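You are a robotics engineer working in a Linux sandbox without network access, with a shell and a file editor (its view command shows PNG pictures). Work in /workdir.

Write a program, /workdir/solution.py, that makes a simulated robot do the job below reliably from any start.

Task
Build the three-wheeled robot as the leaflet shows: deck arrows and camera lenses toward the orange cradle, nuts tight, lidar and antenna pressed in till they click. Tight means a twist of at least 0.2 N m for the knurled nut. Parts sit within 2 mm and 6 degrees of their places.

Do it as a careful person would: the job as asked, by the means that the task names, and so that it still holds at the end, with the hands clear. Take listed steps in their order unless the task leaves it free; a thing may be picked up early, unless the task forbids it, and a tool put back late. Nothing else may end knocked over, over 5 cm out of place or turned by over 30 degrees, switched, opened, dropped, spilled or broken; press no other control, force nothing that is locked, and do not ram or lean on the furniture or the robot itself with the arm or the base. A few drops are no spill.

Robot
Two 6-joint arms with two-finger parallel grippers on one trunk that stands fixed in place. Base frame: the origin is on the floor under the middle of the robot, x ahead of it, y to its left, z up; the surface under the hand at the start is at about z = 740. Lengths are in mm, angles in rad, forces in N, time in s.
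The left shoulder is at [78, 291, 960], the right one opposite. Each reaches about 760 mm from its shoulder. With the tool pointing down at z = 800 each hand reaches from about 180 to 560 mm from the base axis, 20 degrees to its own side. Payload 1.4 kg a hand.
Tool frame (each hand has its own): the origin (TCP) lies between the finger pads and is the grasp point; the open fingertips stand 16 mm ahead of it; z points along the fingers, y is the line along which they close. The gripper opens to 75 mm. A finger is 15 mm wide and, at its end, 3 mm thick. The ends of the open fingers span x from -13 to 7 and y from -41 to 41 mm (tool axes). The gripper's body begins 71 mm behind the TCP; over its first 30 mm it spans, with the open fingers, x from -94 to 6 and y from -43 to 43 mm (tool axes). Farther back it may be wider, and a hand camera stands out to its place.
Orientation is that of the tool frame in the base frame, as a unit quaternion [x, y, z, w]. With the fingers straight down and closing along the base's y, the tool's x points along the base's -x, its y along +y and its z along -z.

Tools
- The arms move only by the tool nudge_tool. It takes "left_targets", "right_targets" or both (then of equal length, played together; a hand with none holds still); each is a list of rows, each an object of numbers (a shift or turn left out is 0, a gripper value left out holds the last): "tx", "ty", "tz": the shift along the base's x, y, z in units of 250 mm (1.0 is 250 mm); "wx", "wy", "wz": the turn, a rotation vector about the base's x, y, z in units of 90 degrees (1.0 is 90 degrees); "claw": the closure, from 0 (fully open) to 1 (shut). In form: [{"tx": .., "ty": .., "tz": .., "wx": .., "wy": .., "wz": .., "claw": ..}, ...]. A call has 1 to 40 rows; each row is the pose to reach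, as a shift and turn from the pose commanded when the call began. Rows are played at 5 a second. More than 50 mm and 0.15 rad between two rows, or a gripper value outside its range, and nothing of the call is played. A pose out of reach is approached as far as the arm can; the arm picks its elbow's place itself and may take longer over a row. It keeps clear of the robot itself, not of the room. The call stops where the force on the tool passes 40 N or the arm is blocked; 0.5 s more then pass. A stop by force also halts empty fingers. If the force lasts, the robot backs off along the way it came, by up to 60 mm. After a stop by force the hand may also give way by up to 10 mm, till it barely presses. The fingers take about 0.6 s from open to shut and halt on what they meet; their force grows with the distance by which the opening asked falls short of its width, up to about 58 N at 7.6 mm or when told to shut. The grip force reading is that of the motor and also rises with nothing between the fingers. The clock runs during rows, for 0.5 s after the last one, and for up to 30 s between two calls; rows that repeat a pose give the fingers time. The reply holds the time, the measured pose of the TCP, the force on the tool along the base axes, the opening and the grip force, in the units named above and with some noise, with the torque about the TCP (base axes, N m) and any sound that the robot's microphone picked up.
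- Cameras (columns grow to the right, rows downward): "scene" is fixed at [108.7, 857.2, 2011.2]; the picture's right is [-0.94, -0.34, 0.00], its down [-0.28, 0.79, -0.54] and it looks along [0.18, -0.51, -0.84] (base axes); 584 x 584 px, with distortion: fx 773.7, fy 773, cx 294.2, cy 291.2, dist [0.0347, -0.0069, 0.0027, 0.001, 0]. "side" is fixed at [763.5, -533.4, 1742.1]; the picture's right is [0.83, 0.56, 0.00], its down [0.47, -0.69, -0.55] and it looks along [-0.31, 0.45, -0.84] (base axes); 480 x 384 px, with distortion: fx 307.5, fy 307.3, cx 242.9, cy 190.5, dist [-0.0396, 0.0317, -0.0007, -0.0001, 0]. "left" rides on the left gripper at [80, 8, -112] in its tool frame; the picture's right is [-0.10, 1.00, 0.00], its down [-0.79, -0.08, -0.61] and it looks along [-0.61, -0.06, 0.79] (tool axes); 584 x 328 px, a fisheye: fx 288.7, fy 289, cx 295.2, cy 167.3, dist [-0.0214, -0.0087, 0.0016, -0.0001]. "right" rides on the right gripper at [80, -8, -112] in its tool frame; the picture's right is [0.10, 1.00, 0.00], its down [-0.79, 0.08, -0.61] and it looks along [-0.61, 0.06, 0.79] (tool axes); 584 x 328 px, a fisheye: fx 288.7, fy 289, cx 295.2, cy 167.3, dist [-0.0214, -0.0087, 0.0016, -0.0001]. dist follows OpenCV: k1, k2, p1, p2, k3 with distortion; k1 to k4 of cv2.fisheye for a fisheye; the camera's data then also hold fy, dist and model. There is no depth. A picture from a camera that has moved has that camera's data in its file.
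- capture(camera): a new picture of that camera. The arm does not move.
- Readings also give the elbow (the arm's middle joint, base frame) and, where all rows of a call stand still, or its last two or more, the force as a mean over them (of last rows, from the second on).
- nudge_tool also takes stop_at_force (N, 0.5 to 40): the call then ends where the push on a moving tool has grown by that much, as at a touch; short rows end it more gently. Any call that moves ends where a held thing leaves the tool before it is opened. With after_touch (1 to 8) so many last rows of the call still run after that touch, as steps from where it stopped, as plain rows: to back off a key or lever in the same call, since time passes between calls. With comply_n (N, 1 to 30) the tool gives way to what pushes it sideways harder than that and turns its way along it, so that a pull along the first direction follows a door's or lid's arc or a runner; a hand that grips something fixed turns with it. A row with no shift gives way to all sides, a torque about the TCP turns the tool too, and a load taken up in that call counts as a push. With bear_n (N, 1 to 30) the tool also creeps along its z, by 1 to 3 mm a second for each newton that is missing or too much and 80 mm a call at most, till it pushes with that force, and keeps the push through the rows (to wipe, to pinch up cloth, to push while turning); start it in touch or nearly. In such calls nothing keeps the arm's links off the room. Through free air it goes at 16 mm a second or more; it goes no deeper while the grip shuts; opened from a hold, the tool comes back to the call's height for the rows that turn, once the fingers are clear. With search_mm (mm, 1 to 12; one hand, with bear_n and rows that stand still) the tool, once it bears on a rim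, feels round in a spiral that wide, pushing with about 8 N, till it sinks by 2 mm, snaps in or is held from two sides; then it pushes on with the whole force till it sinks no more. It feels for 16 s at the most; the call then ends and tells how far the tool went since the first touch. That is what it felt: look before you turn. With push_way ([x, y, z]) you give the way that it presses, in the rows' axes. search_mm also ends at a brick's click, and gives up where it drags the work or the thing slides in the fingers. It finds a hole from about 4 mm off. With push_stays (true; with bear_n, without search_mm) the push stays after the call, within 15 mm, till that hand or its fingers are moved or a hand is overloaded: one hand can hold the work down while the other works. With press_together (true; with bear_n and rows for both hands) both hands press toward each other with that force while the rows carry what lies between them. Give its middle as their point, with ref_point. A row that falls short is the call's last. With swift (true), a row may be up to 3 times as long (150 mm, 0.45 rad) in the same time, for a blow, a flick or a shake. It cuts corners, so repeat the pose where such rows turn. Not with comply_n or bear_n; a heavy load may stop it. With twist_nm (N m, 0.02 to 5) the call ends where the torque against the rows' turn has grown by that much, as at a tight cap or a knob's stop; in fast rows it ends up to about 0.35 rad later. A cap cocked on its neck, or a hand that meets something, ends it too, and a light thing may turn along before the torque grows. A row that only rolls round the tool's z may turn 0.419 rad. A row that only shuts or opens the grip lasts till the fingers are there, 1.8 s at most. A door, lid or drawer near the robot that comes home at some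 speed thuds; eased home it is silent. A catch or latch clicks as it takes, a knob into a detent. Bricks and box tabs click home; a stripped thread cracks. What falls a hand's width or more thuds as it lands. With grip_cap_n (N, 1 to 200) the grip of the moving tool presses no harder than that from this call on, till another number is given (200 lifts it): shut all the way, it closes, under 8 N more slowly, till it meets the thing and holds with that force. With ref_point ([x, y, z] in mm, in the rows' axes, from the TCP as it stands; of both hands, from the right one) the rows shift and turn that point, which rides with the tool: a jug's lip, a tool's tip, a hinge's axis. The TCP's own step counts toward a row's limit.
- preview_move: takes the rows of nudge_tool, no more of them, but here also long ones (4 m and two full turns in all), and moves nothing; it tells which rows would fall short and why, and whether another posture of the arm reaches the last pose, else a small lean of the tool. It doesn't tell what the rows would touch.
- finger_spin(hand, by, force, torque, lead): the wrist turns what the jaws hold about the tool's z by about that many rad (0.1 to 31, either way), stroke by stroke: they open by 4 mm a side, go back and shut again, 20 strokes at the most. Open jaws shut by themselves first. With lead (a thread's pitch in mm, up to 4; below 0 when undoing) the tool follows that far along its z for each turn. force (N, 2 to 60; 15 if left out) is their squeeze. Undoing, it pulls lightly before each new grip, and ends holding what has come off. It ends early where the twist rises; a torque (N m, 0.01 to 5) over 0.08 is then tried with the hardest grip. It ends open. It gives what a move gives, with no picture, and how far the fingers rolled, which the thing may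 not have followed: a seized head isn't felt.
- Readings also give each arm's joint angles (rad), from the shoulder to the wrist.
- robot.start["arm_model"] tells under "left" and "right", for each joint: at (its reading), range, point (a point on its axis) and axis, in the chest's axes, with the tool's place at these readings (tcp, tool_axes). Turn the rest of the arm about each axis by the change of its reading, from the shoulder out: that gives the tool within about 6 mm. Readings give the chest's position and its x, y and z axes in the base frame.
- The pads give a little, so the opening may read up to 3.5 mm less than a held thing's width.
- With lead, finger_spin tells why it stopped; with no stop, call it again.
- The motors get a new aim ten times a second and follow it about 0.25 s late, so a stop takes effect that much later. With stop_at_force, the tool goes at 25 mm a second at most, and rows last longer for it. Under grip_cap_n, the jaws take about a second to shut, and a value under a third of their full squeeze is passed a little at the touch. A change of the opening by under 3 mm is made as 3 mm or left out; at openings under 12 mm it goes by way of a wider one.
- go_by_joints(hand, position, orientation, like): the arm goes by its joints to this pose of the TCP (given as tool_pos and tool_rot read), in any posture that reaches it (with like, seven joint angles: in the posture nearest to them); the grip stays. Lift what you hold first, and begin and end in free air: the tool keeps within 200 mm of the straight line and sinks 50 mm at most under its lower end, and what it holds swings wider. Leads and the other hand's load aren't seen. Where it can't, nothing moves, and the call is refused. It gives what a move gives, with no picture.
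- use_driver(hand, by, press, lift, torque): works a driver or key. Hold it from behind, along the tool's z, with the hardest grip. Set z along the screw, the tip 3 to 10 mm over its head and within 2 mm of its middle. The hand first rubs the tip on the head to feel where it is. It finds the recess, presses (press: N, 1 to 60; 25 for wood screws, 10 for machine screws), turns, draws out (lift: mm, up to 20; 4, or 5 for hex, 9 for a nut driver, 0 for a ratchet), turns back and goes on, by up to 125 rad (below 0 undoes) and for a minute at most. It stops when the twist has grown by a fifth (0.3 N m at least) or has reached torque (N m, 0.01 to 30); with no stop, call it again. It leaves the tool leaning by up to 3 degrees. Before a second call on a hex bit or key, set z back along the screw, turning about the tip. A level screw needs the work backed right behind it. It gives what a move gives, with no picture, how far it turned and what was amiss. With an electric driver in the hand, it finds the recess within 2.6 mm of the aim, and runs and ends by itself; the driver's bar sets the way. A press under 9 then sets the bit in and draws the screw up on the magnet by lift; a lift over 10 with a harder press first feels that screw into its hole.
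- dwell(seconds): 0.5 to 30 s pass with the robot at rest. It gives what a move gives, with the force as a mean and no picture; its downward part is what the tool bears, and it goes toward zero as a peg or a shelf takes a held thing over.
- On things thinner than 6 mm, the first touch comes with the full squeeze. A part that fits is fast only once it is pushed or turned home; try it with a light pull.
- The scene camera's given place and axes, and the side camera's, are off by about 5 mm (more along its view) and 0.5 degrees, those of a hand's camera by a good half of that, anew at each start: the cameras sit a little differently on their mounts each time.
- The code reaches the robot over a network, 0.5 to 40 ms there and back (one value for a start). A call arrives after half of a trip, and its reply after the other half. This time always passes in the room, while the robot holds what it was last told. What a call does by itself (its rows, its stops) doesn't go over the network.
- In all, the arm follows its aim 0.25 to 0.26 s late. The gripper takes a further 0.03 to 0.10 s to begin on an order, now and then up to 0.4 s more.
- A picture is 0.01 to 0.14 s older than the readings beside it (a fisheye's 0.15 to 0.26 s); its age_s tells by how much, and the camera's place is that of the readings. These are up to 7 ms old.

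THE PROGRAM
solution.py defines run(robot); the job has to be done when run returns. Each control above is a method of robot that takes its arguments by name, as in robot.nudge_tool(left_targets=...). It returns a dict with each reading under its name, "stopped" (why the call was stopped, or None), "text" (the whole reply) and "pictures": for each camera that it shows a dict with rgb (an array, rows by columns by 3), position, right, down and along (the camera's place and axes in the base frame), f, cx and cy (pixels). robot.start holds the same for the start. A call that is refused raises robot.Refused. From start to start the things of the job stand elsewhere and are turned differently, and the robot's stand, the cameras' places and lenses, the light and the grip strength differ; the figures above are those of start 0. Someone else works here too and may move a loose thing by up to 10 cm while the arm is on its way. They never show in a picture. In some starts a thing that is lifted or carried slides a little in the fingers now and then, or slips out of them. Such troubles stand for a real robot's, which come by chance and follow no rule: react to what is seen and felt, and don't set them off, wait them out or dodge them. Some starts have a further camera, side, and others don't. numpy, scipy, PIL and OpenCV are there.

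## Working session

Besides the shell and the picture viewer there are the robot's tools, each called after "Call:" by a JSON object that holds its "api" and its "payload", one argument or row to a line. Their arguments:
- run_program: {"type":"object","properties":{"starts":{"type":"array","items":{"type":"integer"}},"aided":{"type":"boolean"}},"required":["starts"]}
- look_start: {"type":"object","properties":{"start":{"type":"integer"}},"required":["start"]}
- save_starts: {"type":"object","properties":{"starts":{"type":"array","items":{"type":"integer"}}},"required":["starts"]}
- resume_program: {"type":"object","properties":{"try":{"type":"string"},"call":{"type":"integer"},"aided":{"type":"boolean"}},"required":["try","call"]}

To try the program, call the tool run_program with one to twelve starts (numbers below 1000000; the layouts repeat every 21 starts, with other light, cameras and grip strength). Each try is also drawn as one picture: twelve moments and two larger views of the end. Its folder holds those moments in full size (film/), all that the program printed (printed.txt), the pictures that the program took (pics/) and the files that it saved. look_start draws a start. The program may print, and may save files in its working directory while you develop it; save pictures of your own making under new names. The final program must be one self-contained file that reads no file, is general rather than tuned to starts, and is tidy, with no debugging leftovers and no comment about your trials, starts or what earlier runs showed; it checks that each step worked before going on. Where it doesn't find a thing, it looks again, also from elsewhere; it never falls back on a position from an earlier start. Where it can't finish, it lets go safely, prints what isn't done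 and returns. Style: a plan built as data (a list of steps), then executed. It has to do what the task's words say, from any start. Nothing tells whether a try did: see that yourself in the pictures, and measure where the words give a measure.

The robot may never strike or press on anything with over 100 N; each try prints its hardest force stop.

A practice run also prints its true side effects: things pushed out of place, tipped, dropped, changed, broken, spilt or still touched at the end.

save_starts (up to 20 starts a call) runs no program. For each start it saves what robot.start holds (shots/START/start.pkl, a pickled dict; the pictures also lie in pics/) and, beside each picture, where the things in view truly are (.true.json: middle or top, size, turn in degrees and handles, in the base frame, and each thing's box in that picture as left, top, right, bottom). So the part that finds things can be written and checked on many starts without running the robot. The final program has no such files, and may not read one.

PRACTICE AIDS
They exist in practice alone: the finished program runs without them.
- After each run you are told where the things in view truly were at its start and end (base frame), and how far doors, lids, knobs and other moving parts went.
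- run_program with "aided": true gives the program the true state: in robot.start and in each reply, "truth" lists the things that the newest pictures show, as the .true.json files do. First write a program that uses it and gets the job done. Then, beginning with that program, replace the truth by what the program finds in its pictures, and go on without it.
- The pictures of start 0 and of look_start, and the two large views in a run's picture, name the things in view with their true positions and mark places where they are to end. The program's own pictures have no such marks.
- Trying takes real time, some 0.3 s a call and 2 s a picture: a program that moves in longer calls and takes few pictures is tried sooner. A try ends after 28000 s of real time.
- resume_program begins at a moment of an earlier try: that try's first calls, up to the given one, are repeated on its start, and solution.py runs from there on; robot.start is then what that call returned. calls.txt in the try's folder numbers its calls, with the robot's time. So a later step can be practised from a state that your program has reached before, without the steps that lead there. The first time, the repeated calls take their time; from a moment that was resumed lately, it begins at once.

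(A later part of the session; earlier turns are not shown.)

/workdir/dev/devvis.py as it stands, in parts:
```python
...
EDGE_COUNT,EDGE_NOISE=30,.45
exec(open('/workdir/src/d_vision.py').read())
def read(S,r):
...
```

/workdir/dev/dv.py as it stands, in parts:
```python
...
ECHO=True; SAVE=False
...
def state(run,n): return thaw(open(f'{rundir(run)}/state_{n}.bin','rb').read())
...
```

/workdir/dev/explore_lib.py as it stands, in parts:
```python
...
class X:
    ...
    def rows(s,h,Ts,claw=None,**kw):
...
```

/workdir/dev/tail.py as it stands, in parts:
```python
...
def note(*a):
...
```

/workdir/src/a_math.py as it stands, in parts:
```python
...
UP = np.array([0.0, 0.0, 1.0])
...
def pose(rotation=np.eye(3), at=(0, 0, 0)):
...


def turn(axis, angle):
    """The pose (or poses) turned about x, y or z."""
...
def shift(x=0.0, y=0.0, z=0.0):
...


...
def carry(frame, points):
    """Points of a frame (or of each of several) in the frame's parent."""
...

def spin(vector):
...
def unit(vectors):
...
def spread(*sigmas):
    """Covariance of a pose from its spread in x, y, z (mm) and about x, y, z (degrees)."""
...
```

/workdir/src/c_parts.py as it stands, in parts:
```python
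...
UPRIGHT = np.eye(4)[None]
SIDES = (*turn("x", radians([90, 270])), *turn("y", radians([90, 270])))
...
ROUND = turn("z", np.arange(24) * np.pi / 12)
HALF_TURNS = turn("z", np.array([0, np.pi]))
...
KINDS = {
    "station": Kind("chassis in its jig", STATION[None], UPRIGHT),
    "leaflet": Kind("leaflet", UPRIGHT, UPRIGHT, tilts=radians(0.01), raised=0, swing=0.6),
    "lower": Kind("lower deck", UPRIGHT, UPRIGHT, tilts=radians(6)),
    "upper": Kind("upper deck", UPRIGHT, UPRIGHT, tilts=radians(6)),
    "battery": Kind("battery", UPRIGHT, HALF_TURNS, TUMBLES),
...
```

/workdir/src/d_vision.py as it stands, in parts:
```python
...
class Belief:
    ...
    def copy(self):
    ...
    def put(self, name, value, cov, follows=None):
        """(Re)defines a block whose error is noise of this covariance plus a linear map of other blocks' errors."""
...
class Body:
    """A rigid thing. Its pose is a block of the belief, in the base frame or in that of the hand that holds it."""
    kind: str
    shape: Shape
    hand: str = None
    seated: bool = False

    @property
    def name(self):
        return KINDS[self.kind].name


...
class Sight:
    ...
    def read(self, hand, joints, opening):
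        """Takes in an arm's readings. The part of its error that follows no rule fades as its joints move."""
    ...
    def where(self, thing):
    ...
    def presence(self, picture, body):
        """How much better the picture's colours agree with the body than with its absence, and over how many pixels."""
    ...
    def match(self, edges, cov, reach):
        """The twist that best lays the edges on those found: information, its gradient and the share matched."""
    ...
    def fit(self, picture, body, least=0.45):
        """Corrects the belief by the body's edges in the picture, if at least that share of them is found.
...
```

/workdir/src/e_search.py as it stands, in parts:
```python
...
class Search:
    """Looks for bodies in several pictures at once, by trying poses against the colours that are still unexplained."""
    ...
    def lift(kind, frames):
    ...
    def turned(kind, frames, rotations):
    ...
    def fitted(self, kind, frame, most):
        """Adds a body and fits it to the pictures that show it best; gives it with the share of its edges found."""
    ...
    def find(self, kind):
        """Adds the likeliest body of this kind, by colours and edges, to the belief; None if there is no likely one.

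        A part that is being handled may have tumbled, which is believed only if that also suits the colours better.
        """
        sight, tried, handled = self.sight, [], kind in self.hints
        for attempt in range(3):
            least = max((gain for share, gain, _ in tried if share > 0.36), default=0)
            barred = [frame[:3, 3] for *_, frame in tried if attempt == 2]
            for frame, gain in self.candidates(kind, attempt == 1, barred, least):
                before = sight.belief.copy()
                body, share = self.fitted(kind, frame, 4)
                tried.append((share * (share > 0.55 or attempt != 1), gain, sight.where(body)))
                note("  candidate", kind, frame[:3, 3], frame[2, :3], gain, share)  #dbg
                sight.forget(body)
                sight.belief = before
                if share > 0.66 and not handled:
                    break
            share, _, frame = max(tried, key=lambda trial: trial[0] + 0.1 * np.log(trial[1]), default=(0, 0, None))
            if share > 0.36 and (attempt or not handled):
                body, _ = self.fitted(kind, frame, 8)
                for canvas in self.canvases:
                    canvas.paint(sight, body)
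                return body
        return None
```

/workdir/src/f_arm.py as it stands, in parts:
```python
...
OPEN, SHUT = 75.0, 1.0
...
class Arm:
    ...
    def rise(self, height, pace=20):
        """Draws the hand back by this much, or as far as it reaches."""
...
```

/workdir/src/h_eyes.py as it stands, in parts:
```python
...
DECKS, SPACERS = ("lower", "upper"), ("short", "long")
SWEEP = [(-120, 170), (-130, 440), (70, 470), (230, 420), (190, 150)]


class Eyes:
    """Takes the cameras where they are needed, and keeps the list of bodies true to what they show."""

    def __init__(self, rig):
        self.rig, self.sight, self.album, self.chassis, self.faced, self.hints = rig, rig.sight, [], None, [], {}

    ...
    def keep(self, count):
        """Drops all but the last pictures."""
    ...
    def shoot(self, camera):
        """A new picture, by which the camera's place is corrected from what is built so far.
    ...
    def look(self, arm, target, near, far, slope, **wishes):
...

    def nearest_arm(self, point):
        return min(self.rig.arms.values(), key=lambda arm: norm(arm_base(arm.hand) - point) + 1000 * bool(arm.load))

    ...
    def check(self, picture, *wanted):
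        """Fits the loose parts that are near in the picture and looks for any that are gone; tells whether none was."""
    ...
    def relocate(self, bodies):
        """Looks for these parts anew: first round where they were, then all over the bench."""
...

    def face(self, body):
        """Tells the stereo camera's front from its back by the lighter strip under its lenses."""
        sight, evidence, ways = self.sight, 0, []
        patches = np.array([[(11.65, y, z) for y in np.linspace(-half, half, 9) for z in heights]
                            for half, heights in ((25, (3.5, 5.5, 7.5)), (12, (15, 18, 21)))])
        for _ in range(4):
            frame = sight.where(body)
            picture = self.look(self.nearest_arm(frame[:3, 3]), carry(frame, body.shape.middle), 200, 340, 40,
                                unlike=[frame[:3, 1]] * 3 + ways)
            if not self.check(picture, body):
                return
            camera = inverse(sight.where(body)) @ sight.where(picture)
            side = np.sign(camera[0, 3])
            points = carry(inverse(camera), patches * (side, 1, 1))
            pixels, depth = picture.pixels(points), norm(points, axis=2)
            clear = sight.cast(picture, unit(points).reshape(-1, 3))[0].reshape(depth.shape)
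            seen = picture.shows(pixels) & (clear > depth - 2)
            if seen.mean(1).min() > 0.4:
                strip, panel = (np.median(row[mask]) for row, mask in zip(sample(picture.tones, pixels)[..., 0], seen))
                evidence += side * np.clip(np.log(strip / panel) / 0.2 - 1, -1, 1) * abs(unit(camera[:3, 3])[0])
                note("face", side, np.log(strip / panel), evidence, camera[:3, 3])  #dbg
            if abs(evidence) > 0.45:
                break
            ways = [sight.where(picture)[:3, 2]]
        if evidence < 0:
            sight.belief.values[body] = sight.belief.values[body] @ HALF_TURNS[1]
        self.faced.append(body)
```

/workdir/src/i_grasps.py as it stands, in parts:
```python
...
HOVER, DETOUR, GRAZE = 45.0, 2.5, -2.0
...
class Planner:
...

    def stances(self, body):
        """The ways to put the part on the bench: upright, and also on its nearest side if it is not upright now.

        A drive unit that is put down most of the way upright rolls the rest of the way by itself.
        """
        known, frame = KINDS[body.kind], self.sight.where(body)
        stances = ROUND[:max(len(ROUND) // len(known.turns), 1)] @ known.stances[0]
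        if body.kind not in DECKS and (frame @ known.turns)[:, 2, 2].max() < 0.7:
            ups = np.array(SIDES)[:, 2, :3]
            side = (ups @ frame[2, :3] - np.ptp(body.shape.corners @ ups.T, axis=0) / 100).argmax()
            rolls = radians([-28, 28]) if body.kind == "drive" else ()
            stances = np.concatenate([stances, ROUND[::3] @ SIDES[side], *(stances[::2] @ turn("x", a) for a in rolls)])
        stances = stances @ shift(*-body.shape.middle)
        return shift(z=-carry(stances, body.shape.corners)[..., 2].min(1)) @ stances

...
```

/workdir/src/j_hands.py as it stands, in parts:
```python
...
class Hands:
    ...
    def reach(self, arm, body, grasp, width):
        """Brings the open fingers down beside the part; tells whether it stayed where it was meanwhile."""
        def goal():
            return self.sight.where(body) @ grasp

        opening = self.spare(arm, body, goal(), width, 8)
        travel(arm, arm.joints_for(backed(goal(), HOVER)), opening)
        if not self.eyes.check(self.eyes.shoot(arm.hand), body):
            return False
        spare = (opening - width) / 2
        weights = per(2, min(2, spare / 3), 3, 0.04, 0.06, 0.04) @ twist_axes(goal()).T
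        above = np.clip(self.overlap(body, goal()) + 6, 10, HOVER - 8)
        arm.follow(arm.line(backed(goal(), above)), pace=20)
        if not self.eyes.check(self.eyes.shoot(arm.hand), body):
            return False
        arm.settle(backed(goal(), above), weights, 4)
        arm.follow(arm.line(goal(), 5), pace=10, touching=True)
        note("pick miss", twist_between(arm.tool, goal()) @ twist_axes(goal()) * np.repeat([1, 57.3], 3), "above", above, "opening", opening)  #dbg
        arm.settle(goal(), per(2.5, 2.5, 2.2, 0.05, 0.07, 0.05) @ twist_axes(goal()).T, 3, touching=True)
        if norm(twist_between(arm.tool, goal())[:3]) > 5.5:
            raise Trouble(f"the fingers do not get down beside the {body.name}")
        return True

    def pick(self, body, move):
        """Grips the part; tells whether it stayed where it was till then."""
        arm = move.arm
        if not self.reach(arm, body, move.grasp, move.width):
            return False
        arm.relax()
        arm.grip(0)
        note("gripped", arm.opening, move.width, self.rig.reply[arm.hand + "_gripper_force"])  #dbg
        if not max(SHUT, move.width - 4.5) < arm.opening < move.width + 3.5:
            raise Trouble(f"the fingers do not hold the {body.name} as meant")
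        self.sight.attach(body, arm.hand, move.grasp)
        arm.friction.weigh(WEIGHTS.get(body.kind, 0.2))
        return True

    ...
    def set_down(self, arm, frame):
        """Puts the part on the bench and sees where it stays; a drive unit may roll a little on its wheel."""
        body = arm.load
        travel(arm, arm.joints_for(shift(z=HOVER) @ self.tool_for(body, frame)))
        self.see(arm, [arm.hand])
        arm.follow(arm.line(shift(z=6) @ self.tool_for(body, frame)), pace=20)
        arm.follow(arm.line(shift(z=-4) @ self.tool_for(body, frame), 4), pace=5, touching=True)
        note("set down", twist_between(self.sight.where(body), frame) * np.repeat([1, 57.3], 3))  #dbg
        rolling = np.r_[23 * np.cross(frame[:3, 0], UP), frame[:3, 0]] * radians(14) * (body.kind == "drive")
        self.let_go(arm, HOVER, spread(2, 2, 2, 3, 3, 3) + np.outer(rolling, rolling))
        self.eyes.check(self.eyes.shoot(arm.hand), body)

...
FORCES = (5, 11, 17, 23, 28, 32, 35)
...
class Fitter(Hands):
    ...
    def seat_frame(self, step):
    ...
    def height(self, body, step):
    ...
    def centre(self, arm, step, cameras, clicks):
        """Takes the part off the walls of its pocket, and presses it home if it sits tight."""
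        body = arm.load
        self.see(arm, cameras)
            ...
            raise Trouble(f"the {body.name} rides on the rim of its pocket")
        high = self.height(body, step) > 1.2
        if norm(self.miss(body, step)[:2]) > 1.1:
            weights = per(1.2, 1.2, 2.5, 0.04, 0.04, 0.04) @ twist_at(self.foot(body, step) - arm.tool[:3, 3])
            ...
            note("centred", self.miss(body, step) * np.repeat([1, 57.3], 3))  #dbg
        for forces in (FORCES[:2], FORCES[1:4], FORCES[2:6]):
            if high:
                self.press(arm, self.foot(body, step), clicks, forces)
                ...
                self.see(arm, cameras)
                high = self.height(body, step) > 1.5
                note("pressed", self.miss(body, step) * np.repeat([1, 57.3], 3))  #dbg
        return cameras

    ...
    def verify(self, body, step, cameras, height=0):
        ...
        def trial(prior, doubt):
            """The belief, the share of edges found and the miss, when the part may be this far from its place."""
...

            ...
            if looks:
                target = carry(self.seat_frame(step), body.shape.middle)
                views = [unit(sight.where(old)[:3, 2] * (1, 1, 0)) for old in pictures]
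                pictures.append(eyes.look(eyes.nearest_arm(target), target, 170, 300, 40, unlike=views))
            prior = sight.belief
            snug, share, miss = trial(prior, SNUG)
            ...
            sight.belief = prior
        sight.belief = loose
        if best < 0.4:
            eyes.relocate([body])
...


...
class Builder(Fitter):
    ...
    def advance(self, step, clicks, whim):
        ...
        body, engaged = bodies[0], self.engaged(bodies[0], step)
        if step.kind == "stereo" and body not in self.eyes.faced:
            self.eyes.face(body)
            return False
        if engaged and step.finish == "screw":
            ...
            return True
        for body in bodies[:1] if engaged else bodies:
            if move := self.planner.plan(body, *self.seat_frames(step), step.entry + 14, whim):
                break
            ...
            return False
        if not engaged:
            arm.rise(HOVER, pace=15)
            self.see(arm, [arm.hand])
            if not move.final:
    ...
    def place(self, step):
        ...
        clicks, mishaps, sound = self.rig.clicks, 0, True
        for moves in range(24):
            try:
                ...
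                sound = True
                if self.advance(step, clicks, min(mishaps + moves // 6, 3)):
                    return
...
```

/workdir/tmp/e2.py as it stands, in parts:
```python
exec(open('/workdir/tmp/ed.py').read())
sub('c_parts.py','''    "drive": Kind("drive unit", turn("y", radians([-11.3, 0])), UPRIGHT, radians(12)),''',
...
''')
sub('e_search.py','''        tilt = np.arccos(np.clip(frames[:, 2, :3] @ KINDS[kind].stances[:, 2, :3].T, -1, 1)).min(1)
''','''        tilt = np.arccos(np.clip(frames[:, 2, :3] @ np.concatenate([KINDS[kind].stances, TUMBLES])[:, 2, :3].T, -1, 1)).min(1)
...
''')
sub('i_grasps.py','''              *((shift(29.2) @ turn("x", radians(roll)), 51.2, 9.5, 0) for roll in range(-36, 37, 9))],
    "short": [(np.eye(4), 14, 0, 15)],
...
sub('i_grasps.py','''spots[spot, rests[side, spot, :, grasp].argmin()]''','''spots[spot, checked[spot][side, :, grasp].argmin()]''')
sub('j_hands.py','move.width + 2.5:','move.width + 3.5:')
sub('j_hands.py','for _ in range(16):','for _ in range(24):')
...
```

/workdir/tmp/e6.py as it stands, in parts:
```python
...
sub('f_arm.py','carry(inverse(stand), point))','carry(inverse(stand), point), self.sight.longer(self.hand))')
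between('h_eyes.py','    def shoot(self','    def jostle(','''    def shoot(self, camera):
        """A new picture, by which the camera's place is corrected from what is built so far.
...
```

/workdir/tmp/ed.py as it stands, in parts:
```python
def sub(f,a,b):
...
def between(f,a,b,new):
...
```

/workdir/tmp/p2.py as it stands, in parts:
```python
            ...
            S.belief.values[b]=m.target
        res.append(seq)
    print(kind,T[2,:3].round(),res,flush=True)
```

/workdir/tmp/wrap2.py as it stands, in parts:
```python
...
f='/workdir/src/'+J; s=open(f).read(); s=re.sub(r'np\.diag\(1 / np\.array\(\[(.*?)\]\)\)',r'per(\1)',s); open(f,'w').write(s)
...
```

```bash
cd /workdir; cp -r src tmp/src_050; cat > tmp/e1.py <<'EOF'
exec(open('/workdir/tmp/ed.py').read())
sub('d_vision.py','''    hand: str = None
    seated: bool = False
''','''    hand: str = None
    seated: bool = False
    doubtful: bool = False
    faced: bool = False
''')
sub('e_search.py','''                body, _ = self.fitted(kind, frame, 8)
''','''                body, _ = self.fitted(kind, frame, 8)
                body.doubtful = handled and bool(KINDS[kind].tumbles)
''')
sub('h_eyes.py','''SWEEP = [(-120, 170), (-130, 440), (70, 470), (230, 420), (190, 150)]
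''','''SWEEP = [(-120, 170), (-130, 440), (70, 470), (230, 420), (190, 150)]
# Turns after which a drive unit or a block looks much the same from afar.
WHEEL_ROLLS = turn("x", np.arange(6) * np.pi / 6)
BLOCK_ROLLS = (turn("y", np.arange(4) * np.pi / 2)[:, None] @ HALF_TURNS).reshape(-1, 4, 4)
''')
sub('h_eyes.py','''self.rig, self.sight, self.album, self.chassis, self.faced, self.hints = rig, rig.sight, [], None, [], {}''',
'''self.rig, self.sight, self.album, self.chassis, self.hints = rig, rig.sight, [], None, {}''')
sub('h_eyes.py','''    def nearest_arm(self, point):''','''    def look_again(self, target, pictures, slope):
        """A close picture of the target from another side than these pictures."""
        views = [unit(self.sight.where(picture)[:3, 2] * (1, 1, 0)) for picture in pictures]
        return self.look(self.nearest_arm(target), target, 170, 300, slope, unlike=views)

    def nearest_arm(self, point):''')
sub('h_eyes.py','''    def face(self, body):
        """Tells the stereo camera's front from its back by the lighter strip under its lenses."""
''','''    def inspect(self, body):
        """Tells by two close looks which way up a part lies that may have rolled or tipped over."""
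        sight, pictures, trials, body.doubtful = self.sight, [], [], False
        for slope in (55, 40):
            pictures.append(self.look_again(carry(sight.where(body), body.shape.middle), pictures, slope))
        prior, frame, wheel = sight.belief, sight.where(body), body.kind == "drive"
        rolls = WHEEL_ROLLS if wheel else BLOCK_ROLLS if KINDS[body.kind].tumbles else UPRIGHT
        for guess in frame @ pose(at=body.shape.middle) @ rolls @ pose(at=-body.shape.middle):
            guess = guess @ turn("x", np.pi * (wheel and guess[2, 2] < 0))
            guess[2, 3] += np.subtract(*Search.lift(body.kind, np.array([frame, guess])))
            rolling = np.r_[0, 0, 0, guess[:3, 0]] * radians(10) * wheel
            sight.belief = prior.copy()
            sight.belief.put(body, guess, spread(2.5, 2.5, 1.5, 2, 2, 3) + np.outer(rolling, rolling), {body: np.eye(6)})
            share = np.mean([sight.fit(picture, body, 0.3) or 0 for picture in pictures])
            gains, areas = np.array([sight.presence(picture, body) for picture in pictures]).T
            trials.append((share + 0.1 * gains @ areas / (areas.sum() + 1) - 0.1 * (guess[2, 2] < -0.7), sight.belief))
            note("  inspect", guess[2, :3], share, gains, trials[-1][0])  #dbg
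        merit, sight.belief = max(trials, key=lambda trial: trial[0])
        body.faced = False
        if merit < 0.2:
            sight.belief = prior
            self.relocate([body])

    def face(self, body):
        """Tells the stereo camera's front from its back, and its top from its bottom, by the strip under its lenses."""
''')
sub('h_eyes.py','''(12, (15, 18, 21)))''','''(12, (17.5, 19.5, 21.5)))''')
sub('h_eyes.py','''        sight, evidence, ways = self.sight, 0, []
''','''        sight, evidence, inverted, ways = self.sight, 0, False, []
''')
sub('h_eyes.py','''                evidence += side * np.clip(np.log(strip / panel) / 0.2 - 1, -1, 1) * abs(unit(camera[:3, 3])[0])
''','''                inverted = strip < 0.55 * panel
                front = 1 if inverted else np.clip(np.log(strip / panel) / 0.2 - 1, -1, 1)
                evidence += side * front * abs(unit(camera[:3, 3])[0])
''')
sub('h_eyes.py','''        if evidence < 0:
            sight.belief.values[body] = sight.belief.values[body] @ HALF_TURNS[1]
        self.faced.append(body)''','''        flip = turn("x", np.pi * inverted) @ turn("z", np.pi * (evidence < 0))
        sight.belief.values[body] = sight.where(body) @ pose(at=body.shape.middle) @ flip @ pose(at=-body.shape.middle)
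        body.faced = True''')
sub('j_hands.py','''        if not max(SHUT, move.width - 4.5) < arm.opening < move.width + 3.5:
''','''        if not max(SHUT, move.width - 4.5) < arm.opening < move.width + 3.5:
            body.doubtful = True
''')
sub('j_hands.py','''                target = carry(self.seat_frame(step), body.shape.middle)
                views = [unit(sight.where(old)[:3, 2] * (1, 1, 0)) for old in pictures]
                pictures.append(eyes.look(eyes.nearest_arm(target), target, 170, 300, 40, unlike=views))
''','''                pictures.append(eyes.look_again(carry(self.seat_frame(step), body.shape.middle), pictures, 40))
''')
sub('j_hands.py','''        sight.belief = loose
        if best < 0.4:''','''        sight.belief, body.doubtful = loose, body.kind == "drive"
        if best < 0.4:''')
sub('j_hands.py','''        if step.kind == "stereo" and body not in self.eyes.faced:
            self.eyes.face(body)
''','''        if doubtful := [body for body in bodies if body.doubtful]:
            self.eyes.inspect(doubtful[0])
            return False
        if step.kind == "stereo" and not body.faced and abs(self.sight.where(body)[2, 2]) > 0.7:
            self.eyes.face(body)
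''')
between('i_grasps.py','''    def stances(self, body):''','''        stances = stances @ shift(*-body.shape.middle)''','''    def stances(self, body):
        """The ways to put the part on the bench: upright, and if it is not upright now, also on its nearest side.

        A part that has tumbled may be put down most of the way to either, since it falls the rest of the way by itself.
        """
        known, frame = KINDS[body.kind], self.sight.where(body)
        stances = ROUND[:max(len(ROUND) // len(known.turns), 1)] @ known.stances[0]
        if body.kind not in DECKS and (frame @ known.turns)[:, 2, 2].max() < 0.7:
            ups = np.array(SIDES)[:, 2, :3]
            side = (ups @ frame[2, :3] - np.ptp(body.shape.corners @ ups.T, axis=0) / 100).argmax()
            tilts = radians([118, 60] if frame[2, 2] < -0.7 else [27]) if known.tumbles else ()
            tilted = [ROUND[::2] @ known.stances[0] @ pose(spin(tilt * np.cross(ups[side], UP))) for tilt in tilts]
            stances = np.concatenate([stances, ROUND[::3] @ SIDES[side], *tilted])
''')
EOF
python tmp/e1.py; sed -n 1,75p src/a_math.py; cat dev/tail.py | head -80
```

```text
"""Builds the three-wheeled robot of the leaflet with two soft arms.

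Every part has a model of convex solids. Fitting these models to the edges in the pictures tells where
the parts are and, in the same filter, how far the arms truly are from their readings. A planner picks
hand and grasp so that both the pick and the seat can be reached, by way of the bench where need be.
PLAN lists the leaflet's steps; each is checked by eye and by feel before the next one begins.
Lengths are in mm, angles in rad unless a name or a call says degrees.
"""
import itertools
from contextlib import suppress
from dataclasses import dataclass
from functools import lru_cache

import cv2
import numpy as np
from numpy import radians
from numpy.lib.stride_tricks import sliding_window_view
from numpy.linalg import norm
from scipy.spatial import ConvexHull
from scipy.spatial.distance import cdist
from scipy.spatial.transform import Rotation

BENCH = 740.0
UP = np.array([0.0, 0.0, 1.0])
HANDS = ("left", "right")


# ---------------------------------------------------------------- poses

def pose(rotation=np.eye(3), at=(0, 0, 0)):
    rotation, at = np.asarray(rotation, float), np.asarray(at, float)
    out = np.zeros(np.broadcast_shapes(rotation.shape[:-2], at.shape[:-1]) + (4, 4))
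    out[..., :3, :3], out[..., :3, 3], out[..., 3, 3] = rotation, at, 1
    return out


def turn(axis, angle):
    """The pose (or poses) turned about x, y or z."""
    angle = np.asarray(angle, float)
    i, j = {"x": (1, 2), "y": (2, 0), "z": (0, 1)}[axis]
    out = np.tile(np.eye(4), angle.shape + (1, 1))
    out[..., i, i] = out[..., j, j] = np.cos(angle)
    out[..., j, i], out[..., i, j] = np.sin(angle), -np.sin(angle)
    return out


def shift(x=0.0, y=0.0, z=0.0):
    return pose(at=np.stack(np.broadcast_arrays(x, y, z), -1))


def inverse(frame):
    back = np.swapaxes(frame[..., :3, :3], -1, -2)
    return pose(back, -(back @ frame[..., :3, 3:])[..., 0])


def carry(frame, points):
    """Points of a frame (or of each of several) in the frame's parent."""
    return np.asarray(points, float) @ np.swapaxes(frame[..., :3, :3], -1, -2) + (
        frame[..., None, :3, 3] if frame.ndim > 2 else frame[:3, 3])


def spin(vector):
    return Rotation.from_rotvec(vector).as_matrix()


def twisted(frame, twist):
    """The frame shifted by twist[:3] and turned about its own origin by twist[3:], in its parent's axes."""
    return pose(spin(twist[..., 3:]) @ frame[:3, :3], frame[:3, 3] + twist[..., :3])


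def twist_between(start, end):
    return np.r_[end[:3, 3] - start[:3, 3], Rotation.from_matrix(end[:3, :3] @ start[:3, :3].T).as_rotvec()]


def twist_at(offset):


# ======================================================================== dev tail
import pickle, time, traceback, io, base64, zlib, os
np.set_printoptions(precision=2, suppress=True, linewidth=220)
_T0 = time.time(); _NOTES = []; _TAPE = None
def _fmt(a):
    if isinstance(a, (float, np.floating)): return f"{a:.2f}"
    if isinstance(a, (list, tuple)): return "(" + " ".join(_fmt(b) for b in a) + ")"
    return str(a)
def note(*a):
    _NOTES.append(f"[{len(_TAPE.log) - 1 + _TAPE.base if _TAPE else 0} {time.time() - _T0:.0f}s] " + " ".join(_fmt(b) for b in a))
    if ECHO: print(_NOTES[-1])
ECHO = False; TIME_CAP = 5400; MAX_MISHAPS = 4
class Tape:
    def __init__(s, robot):
        s._r = robot; s.start = robot.start; s.Refused = robot.Refused; s.base = 0
        s.log = [("start", {}, s.slim(robot.start), 0)]; s.spent = 0
    def slim(s, r):
        r = dict(r)
        if "pictures" in r:
            r["pictures"] = {c: {**p, "rgb": cv2.imencode(".png", np.asarray(p["rgb"]))[1].tobytes()} for c, p in r["pictures"].items()}
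        return r
    def __getattr__(s, name):
        def call(**kw):
            t = time.time()
            if t - _T0 > TIME_CAP: raise SystemExit("time cap")
            try: r = getattr(s._r, name)(**kw)
            except s.Refused as e:
                s.log.append((name, kw, {"refused": str(e)}, time.time() - t)); note("REFUSED", name, e); raise
            s.log.append((name, kw, s.slim(r), time.time() - t)); s.spent += time.time() - t
            return r
        return call
class _P(pickle.Pickler):
    def persistent_id(s, o):
        if isinstance(o, type) and globals().get(o.__name__) is o and o.__module__ == Trouble.__module__: return ("g", o.__name__)
        if isinstance(o, Shape):
            for k, v in SHAPES.items():
                if v is o: return ("s", k)
        if isinstance(o, Tape) or _TAPE and o is _TAPE.Refused: return ("r", 0)
class _U(pickle.Unpickler):
    def persistent_load(s, i): return globals()[i[1]] if i[0] == "g" else SHAPES[i[1]] if i[0] == "s" else _TAPE
def freeze(o):
    f = io.BytesIO(); _P(f).dump(o); return zlib.compress(f.getvalue(), 1)
def thaw(b):
    o = _U(io.BytesIO(zlib.decompress(b))).load()
    if isinstance(o, Eyes):
        for h in HANDS:
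            if "BUILD_ERRORS" in globals() and (h, "length") not in o.sight.belief.values: o.sight.belief.put((h, "length"), np.zeros(6), BUILD_ERRORS["length"])
        o.rig.troubles = (Trouble, ValueError, LookupError) + ((_TAPE.Refused,) if _TAPE else ())
    return o
def checkpoint(o, name=""):
    if SAVE:
        n = len(_TAPE.log) - 1 + _TAPE.base
        open(f"state_{n}.bin", "wb").write(freeze(o)); note("checkpoint", name)
SAVE = True
_final_run = globals().get("run")
def run(robot):
    global _TAPE
    _TAPE = Tape(robot)
    try: dev_main(_TAPE)
    except BaseException:
        note(traceback.format_exc()); print(traceback.format_exc()[-300:])
    finally:
        pickle.dump(_TAPE.log, open("tape.pkl", "wb")); open("notes.txt", "w").write("\n".join(_NOTES) + "\n")
        print(f"calls {len(_TAPE.log) - 1} pics {sum(e[0] == 'capture' for e in _TAPE.log)} real {time.time() - _T0:.0f}s in calls {_TAPE.spent:.0f}s")
```

```bash
cd /workdir; cat > tmp/e2.py <<'EOF'
exec(open('/workdir/tmp/ed.py').read())
between('h_eyes.py','''    def inspect(self, body):''','''    def face(self, body):''','''    def inspect(self, body):
        """Tells by two close looks which way up a part lies that may have rolled or tipped over."""
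        sight, pictures, wheel = self.sight, [], body.kind == "drive"
        body.doubtful = body.faced = False
        for slope in (55, 40):
            pictures.append(self.look_again(carry(sight.where(body), body.shape.middle), pictures, slope))
        prior, frame, trials = sight.belief, sight.where(body), [(0.35, sight.belief)]
        rolls = WHEEL_ROLLS if wheel else BLOCK_ROLLS if KINDS[body.kind].tumbles else UPRIGHT
        rolling = np.r_[0, 0, 0, frame[:3, 0]] * radians(10) * wheel
        doubt = spread(2.5, 2.5, 1.5, 2, 2, 3) + np.outer(rolling, rolling)
        for guess in frame @ body.shape.about_middle(rolls):
            guess = guess @ turn("x", np.pi * (wheel and guess[2, 2] < 0))
            guess[2, 3] += np.subtract(*Search.lift(body.kind, np.array([frame, guess])))
            sight.belief = prior.copy()
            sight.belief.put(body, guess, doubt, {body: np.eye(6)})
            share = np.mean([sight.fit(picture, body, 0.3) or 0 for picture in pictures])
            gains, areas = np.array([sight.presence(picture, body) for picture in pictures]).T
            trials.append((share + 0.1 * gains @ areas / (areas.sum() + 1) - 0.1 * (guess[2, 2] < -0.7), sight.belief))
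            note("  inspect", guess[2, :3], share, gains, trials[-1][0])  #dbg
        sight.belief = max(trials, key=lambda trial: trial[0])[1]
        note("inspected", body.kind, frame[2, :3], sight.where(body)[2, :3])  #dbg

''')
sub('h_eyes.py','''sight.where(body) @ pose(at=body.shape.middle) @ flip @ pose(at=-body.shape.middle)''','''sight.where(body) @ body.shape.about_middle(flip)''')
sub('j_hands.py','''        self.eyes.check(self.eyes.shoot(arm.hand), body)

    def pinch''','''        if abs(frame[2, :3]).max() > 0.95:
            self.eyes.check(self.eyes.shoot(arm.hand), body)
        else:
            self.eyes.keep(0)
            self.eyes.relocate([body])

    def pinch''')
sub('j_hands.py','''"""Puts the part on the bench and sees where it stays; a drive unit may roll a little on its wheel."""''','''"""Puts the part on the bench and sees where it stays; a drive unit may roll a little, a tilted part falls."""''')
sub('j_hands.py','''        high = self.height(body, step) > 1.2
''','''        tight = step.kind == "battery"
        high = tight or self.height(body, step) > 1.2
''')
sub('j_hands.py','''        for forces in (FORCES[:2], FORCES[1:4], FORCES[2:6]):
''','''        for forces in (FORCES[:4], FORCES[2:6]) if tight else (FORCES[:2], FORCES[1:4], FORCES[2:6]):
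''')
sub('j_hands.py','''                high = self.height(body, step) > 1.5
''','''                high = self.height(body, step) > (0.6 if tight else 1.5)
''')
sub('j_hands.py','''"""Takes the part off the walls of its pocket, and presses it home if it sits tight."""''','''"""Takes the part off the walls of its pocket, and presses it home if it sits tight, as the battery does."""''')
sub('j_hands.py','''        for body in bodies[:1] if engaged else bodies:
''','''        stuck = whim > 1 and step.entry < HOVER / 3 and step.finish in ("rest", "centre")
        engaged &= not stuck
        for body in bodies[:1] if engaged else bodies:
''')
sub('j_hands.py','for moves in range(24):','for moves in range(32):')
sub('j_hands.py','min(mishaps + moves // 6, 3)','min(mishaps + moves // 7, 3)')
EOF
python tmp/e2.py; sed -n 60,141p src/b_shapes.py
```

```text
def moved(frame, solids):
    return [(carry(frame, points), material) for points, material in solids]


def threefold(solids):
    return [solid for k in range(3) for solid in moved(turn("z", k * 2 * np.pi / 3), solids)]


class Shape:
    """Convex solids, with points along their edges and over their faces."""

    def __init__(self, solids, step=2.0):
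        self.corners = np.vstack([points for points, _ in solids])
        self.middle = (self.corners.min(0) + self.corners.max(0)) / 2
        self.radius = norm(self.corners - self.middle, axis=1).max()
        planes, edges, faces, first = [], [], [], 0
        for points, material in solids:
            hull = ConvexHull(points)
            face = np.argmax(abs(hull.equations[:, None] - hull.equations).max(2) < 1e-4, axis=1)
            planes.append(hull.equations[np.unique(face)])
            for i, neighbours in enumerate(hull.neighbors):
                for j in neighbours[(neighbours > i) & (face[neighbours] != face[i])]:
                    a, b = np.intersect1d(hull.simplices[i], hull.simplices[j])
                    count = max(1, int(norm(points[a] - points[b]) / step))
                    edges += [(first + a, first + b, (k + 0.5) / count, *hull.equations[i, :3], *hull.equations[j, :3])
                              for k in range(count)]
                faces.append((points[hull.simplices[i]], hull.equations[i, :3], MATERIAL[material]))
            first += len(points)
        self.planes = np.vstack(planes)
        self.starts = np.cumsum([0] + [len(p) for p in planes[:-1]])
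        self.plane_solid = np.repeat(np.arange(len(planes)), [len(p) for p in planes])
        self.materials = np.array([MATERIAL[material] for _, material in solids])
        edges = np.array(edges)
        self.edge_ends, self.edge_part = edges[:, :2].astype(int), edges[:, 2:3]
        a, b = self.corners[self.edge_ends.T]
        self.edge_points, self.edge_ways = a + (b - a) * self.edge_part, unit(b - a)
        self.edge_faces = edges[:, 3:6], edges[:, 6:9]
        self.edge_round = (edges[:, 3:6] * edges[:, 6:9]).sum(1) > 0.85
        self._cover(faces)

    def _cover(self, faces, count=6000, keep=700):
        """Spreads points over the outside, more densely on scarce materials, so that any first few cover it evenly."""
        corners, normals, materials = (np.array(column) for column in zip(*faces))
        areas = norm(np.cross(corners[:, 1] - corners[:, 0], corners[:, 2] - corners[:, 0]), axis=1) / 2
        random = np.random.default_rng(0)
        face = random.choice(len(areas), count, p=areas / areas.sum())
        points = (corners[face] * random.dirichlet((1, 1, 1), count)[..., None]).sum(1)
        outer = self.distance(points + 0.02 * normals[face]) > 0
        points, normals, materials = points[outer], normals[face[outer]], materials[face[outer]]
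        self.material_areas = np.bincount(materials) * areas.sum() / count
        features = np.c_[points, 0.15 * self.radius * normals, 99 * materials].astype(np.float32)
        density, apart, order = self.material_areas[materials] ** -0.4, np.full(len(points), np.inf), [0]
        while len(order) < keep:
            apart = np.minimum(apart, cdist(features[order[-1:]], features, "sqeuclidean")[0] * density)
            order.append(apart.argmax())
        self.skin, self.skin_normals, self.skin_materials = points[order], normals[order], materials[order]

    def skin_areas(self, count=None):
        """The area that each of the first points of the skin stands for."""
        materials = self.skin_materials[:count]
        return self.material_areas[materials] / np.bincount(materials)[materials]

    def distance(self, points):
        """Distance from the surface, negative inside (too small off corners)."""
        planes, points = self.planes.astype(np.float32), points.astype(np.float32).T
        return np.min([(part[:, :3] @ points + part[:, 3:]).max(0) for part in np.split(planes, self.starts[1:])], 0)

    def hit(self, origin, ways):
        """Depth (inf for a miss), material and normal at which rays from one point meet the shape."""
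        heights = (self.planes[:, :3] @ origin + self.planes[:, 3]).astype(np.float32)
        slopes = (ways @ self.planes[:, :3].T).astype(np.float32) + np.float32(1e-12)
        depths = -heights / slopes
        entries = np.where(slopes < 0, depths, -np.inf)
        enter = np.maximum.reduceat(entries, self.starts, axis=1)
        leave = np.minimum.reduceat(np.where(slopes < 0, np.inf, depths), self.starts, axis=1)
        enter = np.where((enter < leave) & (enter > 0), enter, np.inf)
        solid = enter.argmin(1)
        plane = np.where(self.plane_solid == solid[:, None], entries, -np.inf).argmax(1)
        return enter.min(1), self.materials[solid], self.planes[plane, :3]
```

```bash
cd /workdir; cat > tmp/e3.py <<'EOF'
exec(open('/workdir/tmp/ed.py').read())
sub('b_shapes.py','''    def skin_areas(self''','''    def about_middle(self, turns):
        return pose(at=self.middle) @ turns @ pose(at=-self.middle)

    def skin_areas(self''')
sub('j_hands.py','''        stuck = whim > 1 and step.entry < HOVER / 3 and step.finish in ("rest", "centre")
        engaged &= not stuck
''','')
sub('j_hands.py','''        if not engaged:
            arm.rise(HOVER, pace=15)
''','''        stuck = whim > 1 and step.entry < HOVER / 3 and step.finish in ("rest", "centre")
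        if stuck or not engaged:
            arm.rise(HOVER, pace=15)
''')
EOF
python tmp/e3.py; cat > tmp/i3.py <<'EOF'
exec(open('/workdir/dev/dv.py').read()); ECHO=False
import re
part=int(sys.argv[1]); rows=[]
for d in sorted(glob.glob('/workdir/runs/050_*')):
    for l in open(d+'/notes.txt'):
        m=re.match(r'\[(\d+) .*SAMPLE \w+ (\w+) \[',l)
        if m and m[2] in sys.argv[2:]: rows.append((m[2],'050_'+d.split('start')[-1],int(m[1])))
for kind,run,n in sorted(rows)[part::2]:
    E=state(run,n); S=E.sight; body,t=E.sample
    if body not in S.bodies: continue
    P=E.album[-2:]; f=S.where(body); E.look_again=lambda t,ps,s:P[len(ps)]
    _NOTES.clear(); E.inspect(body); g=S.where(body)
    ms=[float(l.split()[-1]) for l in _NOTES if '  inspect' in l]
    near=t and norm(np.array(t['centre'])-f[:3,3])<30
    print(kind,run,n,f[2,:3].round(1),'->',g[2,:3].round(2),'truth',t['tilt'] if near else '?',' '.join('%2.0f'%(100*m) for m in ms),flush=True)
EOF
(timeout 500 python tmp/i3.py 0 stereo nut battery computer lidar > tmp/o0.txt 2>&1 &  timeout 500 python tmp/i3.py 1 stereo nut battery computer lidar > tmp/o1.txt 2>&1; wait); cat tmp/o0.txt tmp/o1.txt | sort | tr -s ' '
```

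```text
battery 050_0 1078 [-1. 0. 0.] -> [ 1. -0.01 -0. ] truth ? 135 135 68 69 97 98 19 18
battery 050_0 574 [-0. -0. 1.] -> [ 0. -0. 1.] truth ? 120 121 24 24 105 105 96 96
battery 050_11 258 [ 1. -0. 0.] -> [-1. -0.01 0.01] truth 90 119 120 36 38 100 99 76 76
battery 050_13 132 [-0. 0. -1.] -> [-0.01 0. -1. ] truth 180 132 132 90 93 80 80 105 104
battery 050_16 352 [0. 0. 1.] -> [ 0.01 -0. 1. ] truth 0 122 122 73 78 103 103 64 61
battery 050_17 1263 [-0. -0. 1.] -> [ 0. -0. 1.] truth ? 123 122 71 71 104 104 57 58
battery 050_17 147 [ 1. -0. -0.] -> [ 1. -0. -0.01] truth 90 126 125 29 28 120 120 55 54
battery 050_2 264 [ 0. 0. -1.] -> [-0. -0. -1.] truth ? 119 120 85 84 76 76 54 91
battery 050_2 590 [ 1. 0. -0.] -> [-1. 0.01 0.01] truth 90 121 124 24 23 121 121 75 74
battery 050_2 967 [-0. -0. -1.] -> [ 0.01 -0. -1. ] truth ? 128 129 53 53 77 77 67 67
battery 050_3 1064 [ 1. -0. 0.] -> [-1. 0.01 0.01] truth ? 129 129 52 51 102 102 81 79
battery 050_3 588 [-0. -0. 1.] -> [-0. -0.01 1. ] truth ? 117 117 60 61 95 96 89 84
battery 050_5 1054 [0. 0. 1.] -> [0. 0. 1.] truth 0 120 120 58 57 101 101 58 60
battery 050_5 379 [ 0. -0. -1.] -> [-0.01 0. -1. ] truth ? 102 102 86 90 66 66 63 63
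battery 050_5 659 [-1. 0. -0.] -> [ 1. -0.01 -0. ] truth ? 115 115 67 68 100 100 23 25
computer 050_0 410 [-0. 0. 1.] -> [-0.01 -0. -1. ] truth ? 89 88 50 50 112 113 50 49
computer 050_0 857 [-0. 0. 1.] -> [-0.01 -0.01 -1. ] truth ? 104 104 27 41 126 126 50 59
computer 050_0 91 [0. 0. 1.] -> [-0. -0. 1.] truth 0 124 125 62 62 119 119 79 81
computer 050_10 716 [1. 0. 0.] -> [-1. -0.01 -0. ] truth 90 131 131 46 50 103 102 64 39
computer 050_10 93 [ 0.1 -0. 1. ] -> [ 0.07 -0. -1. ] truth 176 96 97 27 27 116 116 53 54
computer 050_11 1068 [-0. -0. 1.] -> [-0.01 0.01 -1. ] truth ? 95 95 23 37 118 119 35 36
computer 050_11 380 [-0. 0. 1.] -> [0.01 0.02 1. ] truth 0 120 120 54 53 111 111 68 62
computer 050_16 675 [ 1. -0. -0.] -> [ 1. 0. -0.03] truth 90 128 128 43 43 107 107 60 59
computer 050_17 835 [ 0. -0. -1.] -> [-0.01 0.01 -1. ] truth ? 123 123 55 57 106 106 54 55
computer 050_2 1080 [0. 0. 1.] -> [-0. -0. -1.] truth ? 101 102 53 52 122 122 51 50
computer 050_2 476 [0. 0. 1.] -> [ 0. -0.01 1. ] truth ? 115 115 69 70 102 102 64 64
computer 050_3 204 [-0. -0.2 1. ] -> [-0.02 0.15 0.99] truth ? 118 119 66 63 113 114 78 80
computer 050_3 849 [0. 0. 1.] -> [-0.01 0. -1. ] truth ? 109 109 56 55 131 131 61 62
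computer 050_5 181 [ 0. -0. 1.] -> [-0. -0. 1.] truth 0 124 124 49 51 116 116 51 50
computer 050_5 453 [0. 0. 1.] -> [-0.01 0.01 -1. ] truth ? 97 97 55 55 123 123 49 50
computer 050_5 775 [-0. -0. 1.] -> [ 0.01 -0. 1. ] truth 0 117 117 53 52 99 98 79 78
lidar 050_0 149 [-0. 1. -0.] -> [ 0.03 -1. -0.01] truth ? 100 101 48 49 68 68 25 44
lidar 050_0 452 [-0. 0. 1.] -> [-0.01 0.02 1. ] truth ? 98 97 43 44 39 39 44 44
lidar 050_10 184 [-0.4 -0. 0.9] -> [0.45 0.08 0.89] truth ? 86 87 18 18 57 57 15 15
lidar 050_13 244 [0. 0. 1.] -> [-0.02 0.01 1. ] truth ? 104 104 44 43 59 40 28 30
lidar 050_13 723 [ 0. 0. -1.] -> [-0.01 0.01 -1. ] truth ? 82 81 20 17 72 71 39 39
lidar 050_17 314 [-1. 0. -0.] -> [ 1. -0.01 -0.02] truth ? 101 102 14 14 75 74 25 26
lidar 050_2 758 [ 0.1 1. -0. ] -> [-0.07 -1. -0.02] truth ? 97 98 41 41 49 49 24 23
lidar 050_3 941 [-0.3 -0.2 0.9] -> [ 0.94 -0.16 0.3 ] truth ? 32 31 27 28 22 23 40 40
lidar 050_5 489 [ 0. 1. -0.] -> [ 0.02 -1. -0.02] truth ? 106 106 39 38 45 44 38 37
lidar 050_5 859 [-0. -0. 1.] -> [0.02 0. 1. ] truth ? 92 92 26 26 35 35 42 42
lidar 050_9 776 [ 0.1 1. -0. ] -> [-0.07 -1. -0.02] truth ? 101 101 28 28 47 47 47 46
nut 050_0 214 [ 0. 0. -1.] -> [ 0.02 0.05 -1. ] truth ? 80 79 45 44 79 79 43 43
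nut 050_0 352 [0. 0. 1.] -> [0.04 0.02 1. ] truth ? -8 -8 -7 -7 -15 -15 -7 -9
nut 050_0 508 [ 0. -0.1 -1. ] -> [ 0.03 -0.05 -1. ] truth ? 98 97 35 3 95 96 24 25
nut 050_10 408 [-0.2 0. 1. ] -> [-0.32 -0.04 0.95] truth ? 86 84 77 78 46 47 58 59
nut 050_11 171 [ 0. -0. -1.] -> [0.04 0.01 1. ] truth 180 72 72 -9 33 76 78 26 28
nut 050_11 344 [ 0. 1. -0.] -> [ 0.01 1. -0.02] truth ? -40 -40 -40 -40 -40 -40 -40 -40
nut 050_13 185 [-1. -0. 0.] -> [1. 0. 0.01] truth 90 108 108 27 27 70 70 61 60
nut 050_13 300 [ 0. -0. 1.] -> [0.01 0.02 1. ] truth ? 100 101 59 75 95 96 81 81
nut 050_13 394 [0. 0. 1.] -> [-0.01 -0.01 1. ] truth 0 138 138 78 80 82 82 77 76
nut 050_13 669 [0. 0. 1.] -> [-0.01 -0. 1. ] truth 0 140 140 77 77 80 78 78 78
nut 050_13 823 [-1. -0. 0.] -> [-1. -0.02 -0.01] truth ? 126 125 21 -3 85 84 66 64
nut 050_16 548 [ 0. -0. -1.] -> [ 0.02 -0.01 -1. ] truth ? -34 -36 -16 -15 -29 -29 -10 -27
nut 050_17 1121 [ 0.1 -0. 1. ] -> [0.02 0.01 1. ] truth ? 90 88 70 69 76 77 51 51
nut 050_17 200 [ 0. 0. -1.] -> [ 0. -0. 1.] truth ? 76 76 44 43 91 90 45 45
nut 050_17 605 [ 0. -0. -1.] -> [-0. 0.01 1. ] truth 180 101 101 78 80 102 102 80 81
nut 050_17 797 [0.1 0. 1. ] -> [-0. 0.01 1. ] truth ? 88 88 68 70 87 88 44 45
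nut 050_2 180 [ 0. -0.1 -1. ] -> [-0.01 -0.03 1. ] truth ? 88 87 50 48 89 88 50 51
nut 050_2 674 [ 0. -0. -1.] -> [0. 0.02 1. ] truth ? 98 98 40 42 102 102 38 38
nut 050_3 146 [ 0. 0. -1.] -> [0.02 0. 1. ] truth ? 100 99 13 13 104 105 84 83
nut 050_3 358 [-0. -0. 1.] -> [ 0.01 0.01 -1. ] truth ? -3 -5 18 16 46 48 36 35
nut 050_5 1243 [0. 0.1 1. ] -> [-0.05 0.04 -1. ] truth ? 108 107 75 81 109 108 94 95
nut 050_5 125 [ 0. -0. 1.] -> [-0.01 0.01 1. ] truth 0 134 135 61 61 80 81 63 64
nut 050_5 289 [0. 0. 1.] -> [-0.01 -0. 1. ] truth ? 103 102 42 42 100 100 36 33
nut 050_5 575 [ 0. -0. -1.] -> [ 0.03 -0. 1. ] truth ? 97 96 39 39 102 102 37 37
nut 050_5 714 [ 0. -0. 1.] -> [0.02 0. 1. ] truth ? 126 126 53 53 75 76 51 52
nut 050_5 943 [-0. -0. 1.] -> [0. 0.02 1. ] truth 180 104 105 83 78 94 94 84 83
nut 050_9 207 [0. 0. 1.] -> [ 0.01 0.01 -1. ] truth ? 105 105 78 77 106 107 75 77
nut 050_9 585 [-0. -0. -1.] -> [0.01 0. 1. ] truth 180 96 96 53 79 102 103 53 52
nut 050_9 973 [-0. -0. -1.] -> [-0.05 -0.03 -1. ] truth 180 107 107 68 68 107 106 48 84
stereo 050_0 187 [-1. 0. -0.] -> [-1. 0. 0.] truth 90 97 51 76 66 48 97 74 85
stereo 050_0 271 [-1. -0. 0.] -> [-1. -0.01 0.01] truth ? 97 50 52 53 51 97 69 87
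stereo 050_0 379 [-1. -0. 0.] -> [-1. -0. 0.] truth ? 78 52 52 64 56 78 74 63
stereo 050_0 949 [-1. -0. 0.] -> [-1. -0.01 0.01] truth ? 89 55 57 50 54 89 60 62
stereo 050_11 144 [ 0. -0. 1.] -> [-0.01 -0.01 1. ] truth 0 105 97 52 29 86 86 22 52
stereo 050_11 229 [-1. 0. 0.] -> [ 1. -0. -0.03] truth 90 86 58 74 67 97 86 78 86
stereo 050_11 598 [ 1. 0. -0.] -> [ 1. 0.02 -0.01] truth 90 92 76 65 81 75 57 71 56
stereo 050_16 1031 [0. 0. 1.] -> [-1. 0.01 -0.01] truth 90 89 72 91 52 66 80 53 89
stereo 050_16 251 [ 0. -0. 1.] -> [-1. -0. -0.02] truth 90 93 81 103 51 72 83 52 99
stereo 050_16 578 [-1. 0. -0.] -> [-1. -0. 0.01] truth 90 89 57 73 55 48 90 48 84
stereo 050_17 1093 [ 0. -0. 1.] -> [-0. 0.01 1. ] truth ? 91 70 68 38 65 80 40 68
stereo 050_17 115 [-0. 0. 1.] -> [-0.01 -0.01 1. ] truth 0 108 97 77 40 89 98 41 75
stereo 050_17 1234 [0.1 0. 1. ] -> [0.05 0.02 1. ] truth ? 19 23 8 4 12 11 4 8
stereo 050_17 503 [0. 0. 1.] -> [0.02 0. 1. ] truth ? -18 -19 -15 -19 -29 -28 -19 -15
stereo 050_2 152 [ 0. -0. 1.] -> [ 0.02 -0.01 1. ] truth 180 99 86 78 26 74 88 27 71
stereo 050_2 236 [ 0. -0. 1.] -> [ 0.04 -0.03 1. ] truth ? -17 -17 -17 -17 -27 -28 -17 -16
stereo 050_3 1006 [-1. -0. -0.] -> [-1. -0. -0.01] truth ? 77 38 55 63 35 76 75 65
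stereo 050_3 173 [-0.1 0. 1. ] -> [-0.35 -0.01 0.94] truth ? 67 34 14 32 4 57 55 14
stereo 050_5 1026 [ 0. -0. 1.] -> [ 0. -0. 1.] truth 180 97 93 59 26 85 87 36 60
stereo 050_5 153 [ 0.1 -0. 1. ] -> [-1. -0.01 0.02] truth 90 71 35 88 41 55 57 47 86
stereo 050_5 346 [-1. -0. 0.] -> [-1. 0. -0.02] truth 90 96 56 66 78 55 95 88 67
stereo 050_5 426 [-1. 0. 0.] -> [-1. -0. -0.] truth ? 85 47 57 40 50 86 50 40
stereo 050_5 547 [ 1. -0. -0.] -> [1. 0. 0.01] truth ? 86 65 65 76 65 44 64 58
stereo 050_5 630 [ 1. -0. 0.] -> [-1. 0.01 -0.01] truth ? 92 90 32 77 93 53 64 59
stereo 050_5 744 [ 1. 0. -0.] -> [1. 0. 0.01] truth ? 91 83 68 77 85 57 67 20
stereo 050_5 915 [1. 0. 0.] -> [-1. -0. -0.01] truth 90 93 105 84 103 104 63 83 73
```

```bash
cd /workdir; python - <<'EOF'
s=open('tmp/p2.py').read()
s=s.replace("""'F' if m.final else 'u' if m.target[2,2]>.7 else 's'}\"""","""'F' if m.final else '>%.0f '%np.degrees(np.arccos(m.target[2,2].clip(-1,1)))}\"""")
s=s.replace("""            S.belief.values[b]=m.target""","""            g=m.target.copy(); ax=unit(np.cross(g[:3,2],UP)); g=Search.turned(kind,g,spin(ax*(np.arccos(g[2,2])-np.pi/2))); g[2,3]-=Search.lift(kind,g[None])[0]; S.belief.values[b]=g""")
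s=s.replace("res.append(seq)","res.append(seq+' %.0fs'%(time.time()-t))")
open('tmp/p2.py','w').write(s)
EOF
(timeout 560 python tmp/p2.py s > tmp/o0.txt 2>&1 &  timeout 560 python tmp/p2.py n > tmp/o1.txt 2>&1; wait); cat tmp/o0.txt tmp/o1.txt
```

```text
stereo [-1.  0.  0.] ['65>27  1s', '65>27  1s', '65>27  1s', '65>27  1s', '65>27  1s', '65>27  1s']
stereo [1. 0. 0.] ['65F 0s', '65F 0s', '65>90 65F 1s', '65F 0s', '65F 0s', '65>90 65F 3s']
stereo [-0.  0. -1.] ['- 1s', '- 1s', '- 1s', '- 1s', '- 1s', '- 1s']
nut [ 0.  0. -1.] ['26>118 26F 7s', '26>118 26F 5s', '26>118 26F 8s', '26>118 26F 5s', '26>118 26F 9s', '26>118 26F 6s']
nut [0. 1. 0.] ['26F 0s', '26>90 26F 2s', '26F 0s', '26>90 26F 3s', '26F 0s', '26F 0s']
lidar [ 0.  0. -1.] ['46>90 46F 5s', '46>90 46F 4s', '46>90 46F 7s', '46>90 46F 5s', '46>90 46F 9s', '46>90 46F 9s']
lidar [0. 1. 0.] ['46F 1s', '46F 0s', '46F 1s', '46F 0s', '46F 1s', '46F 1s']
```

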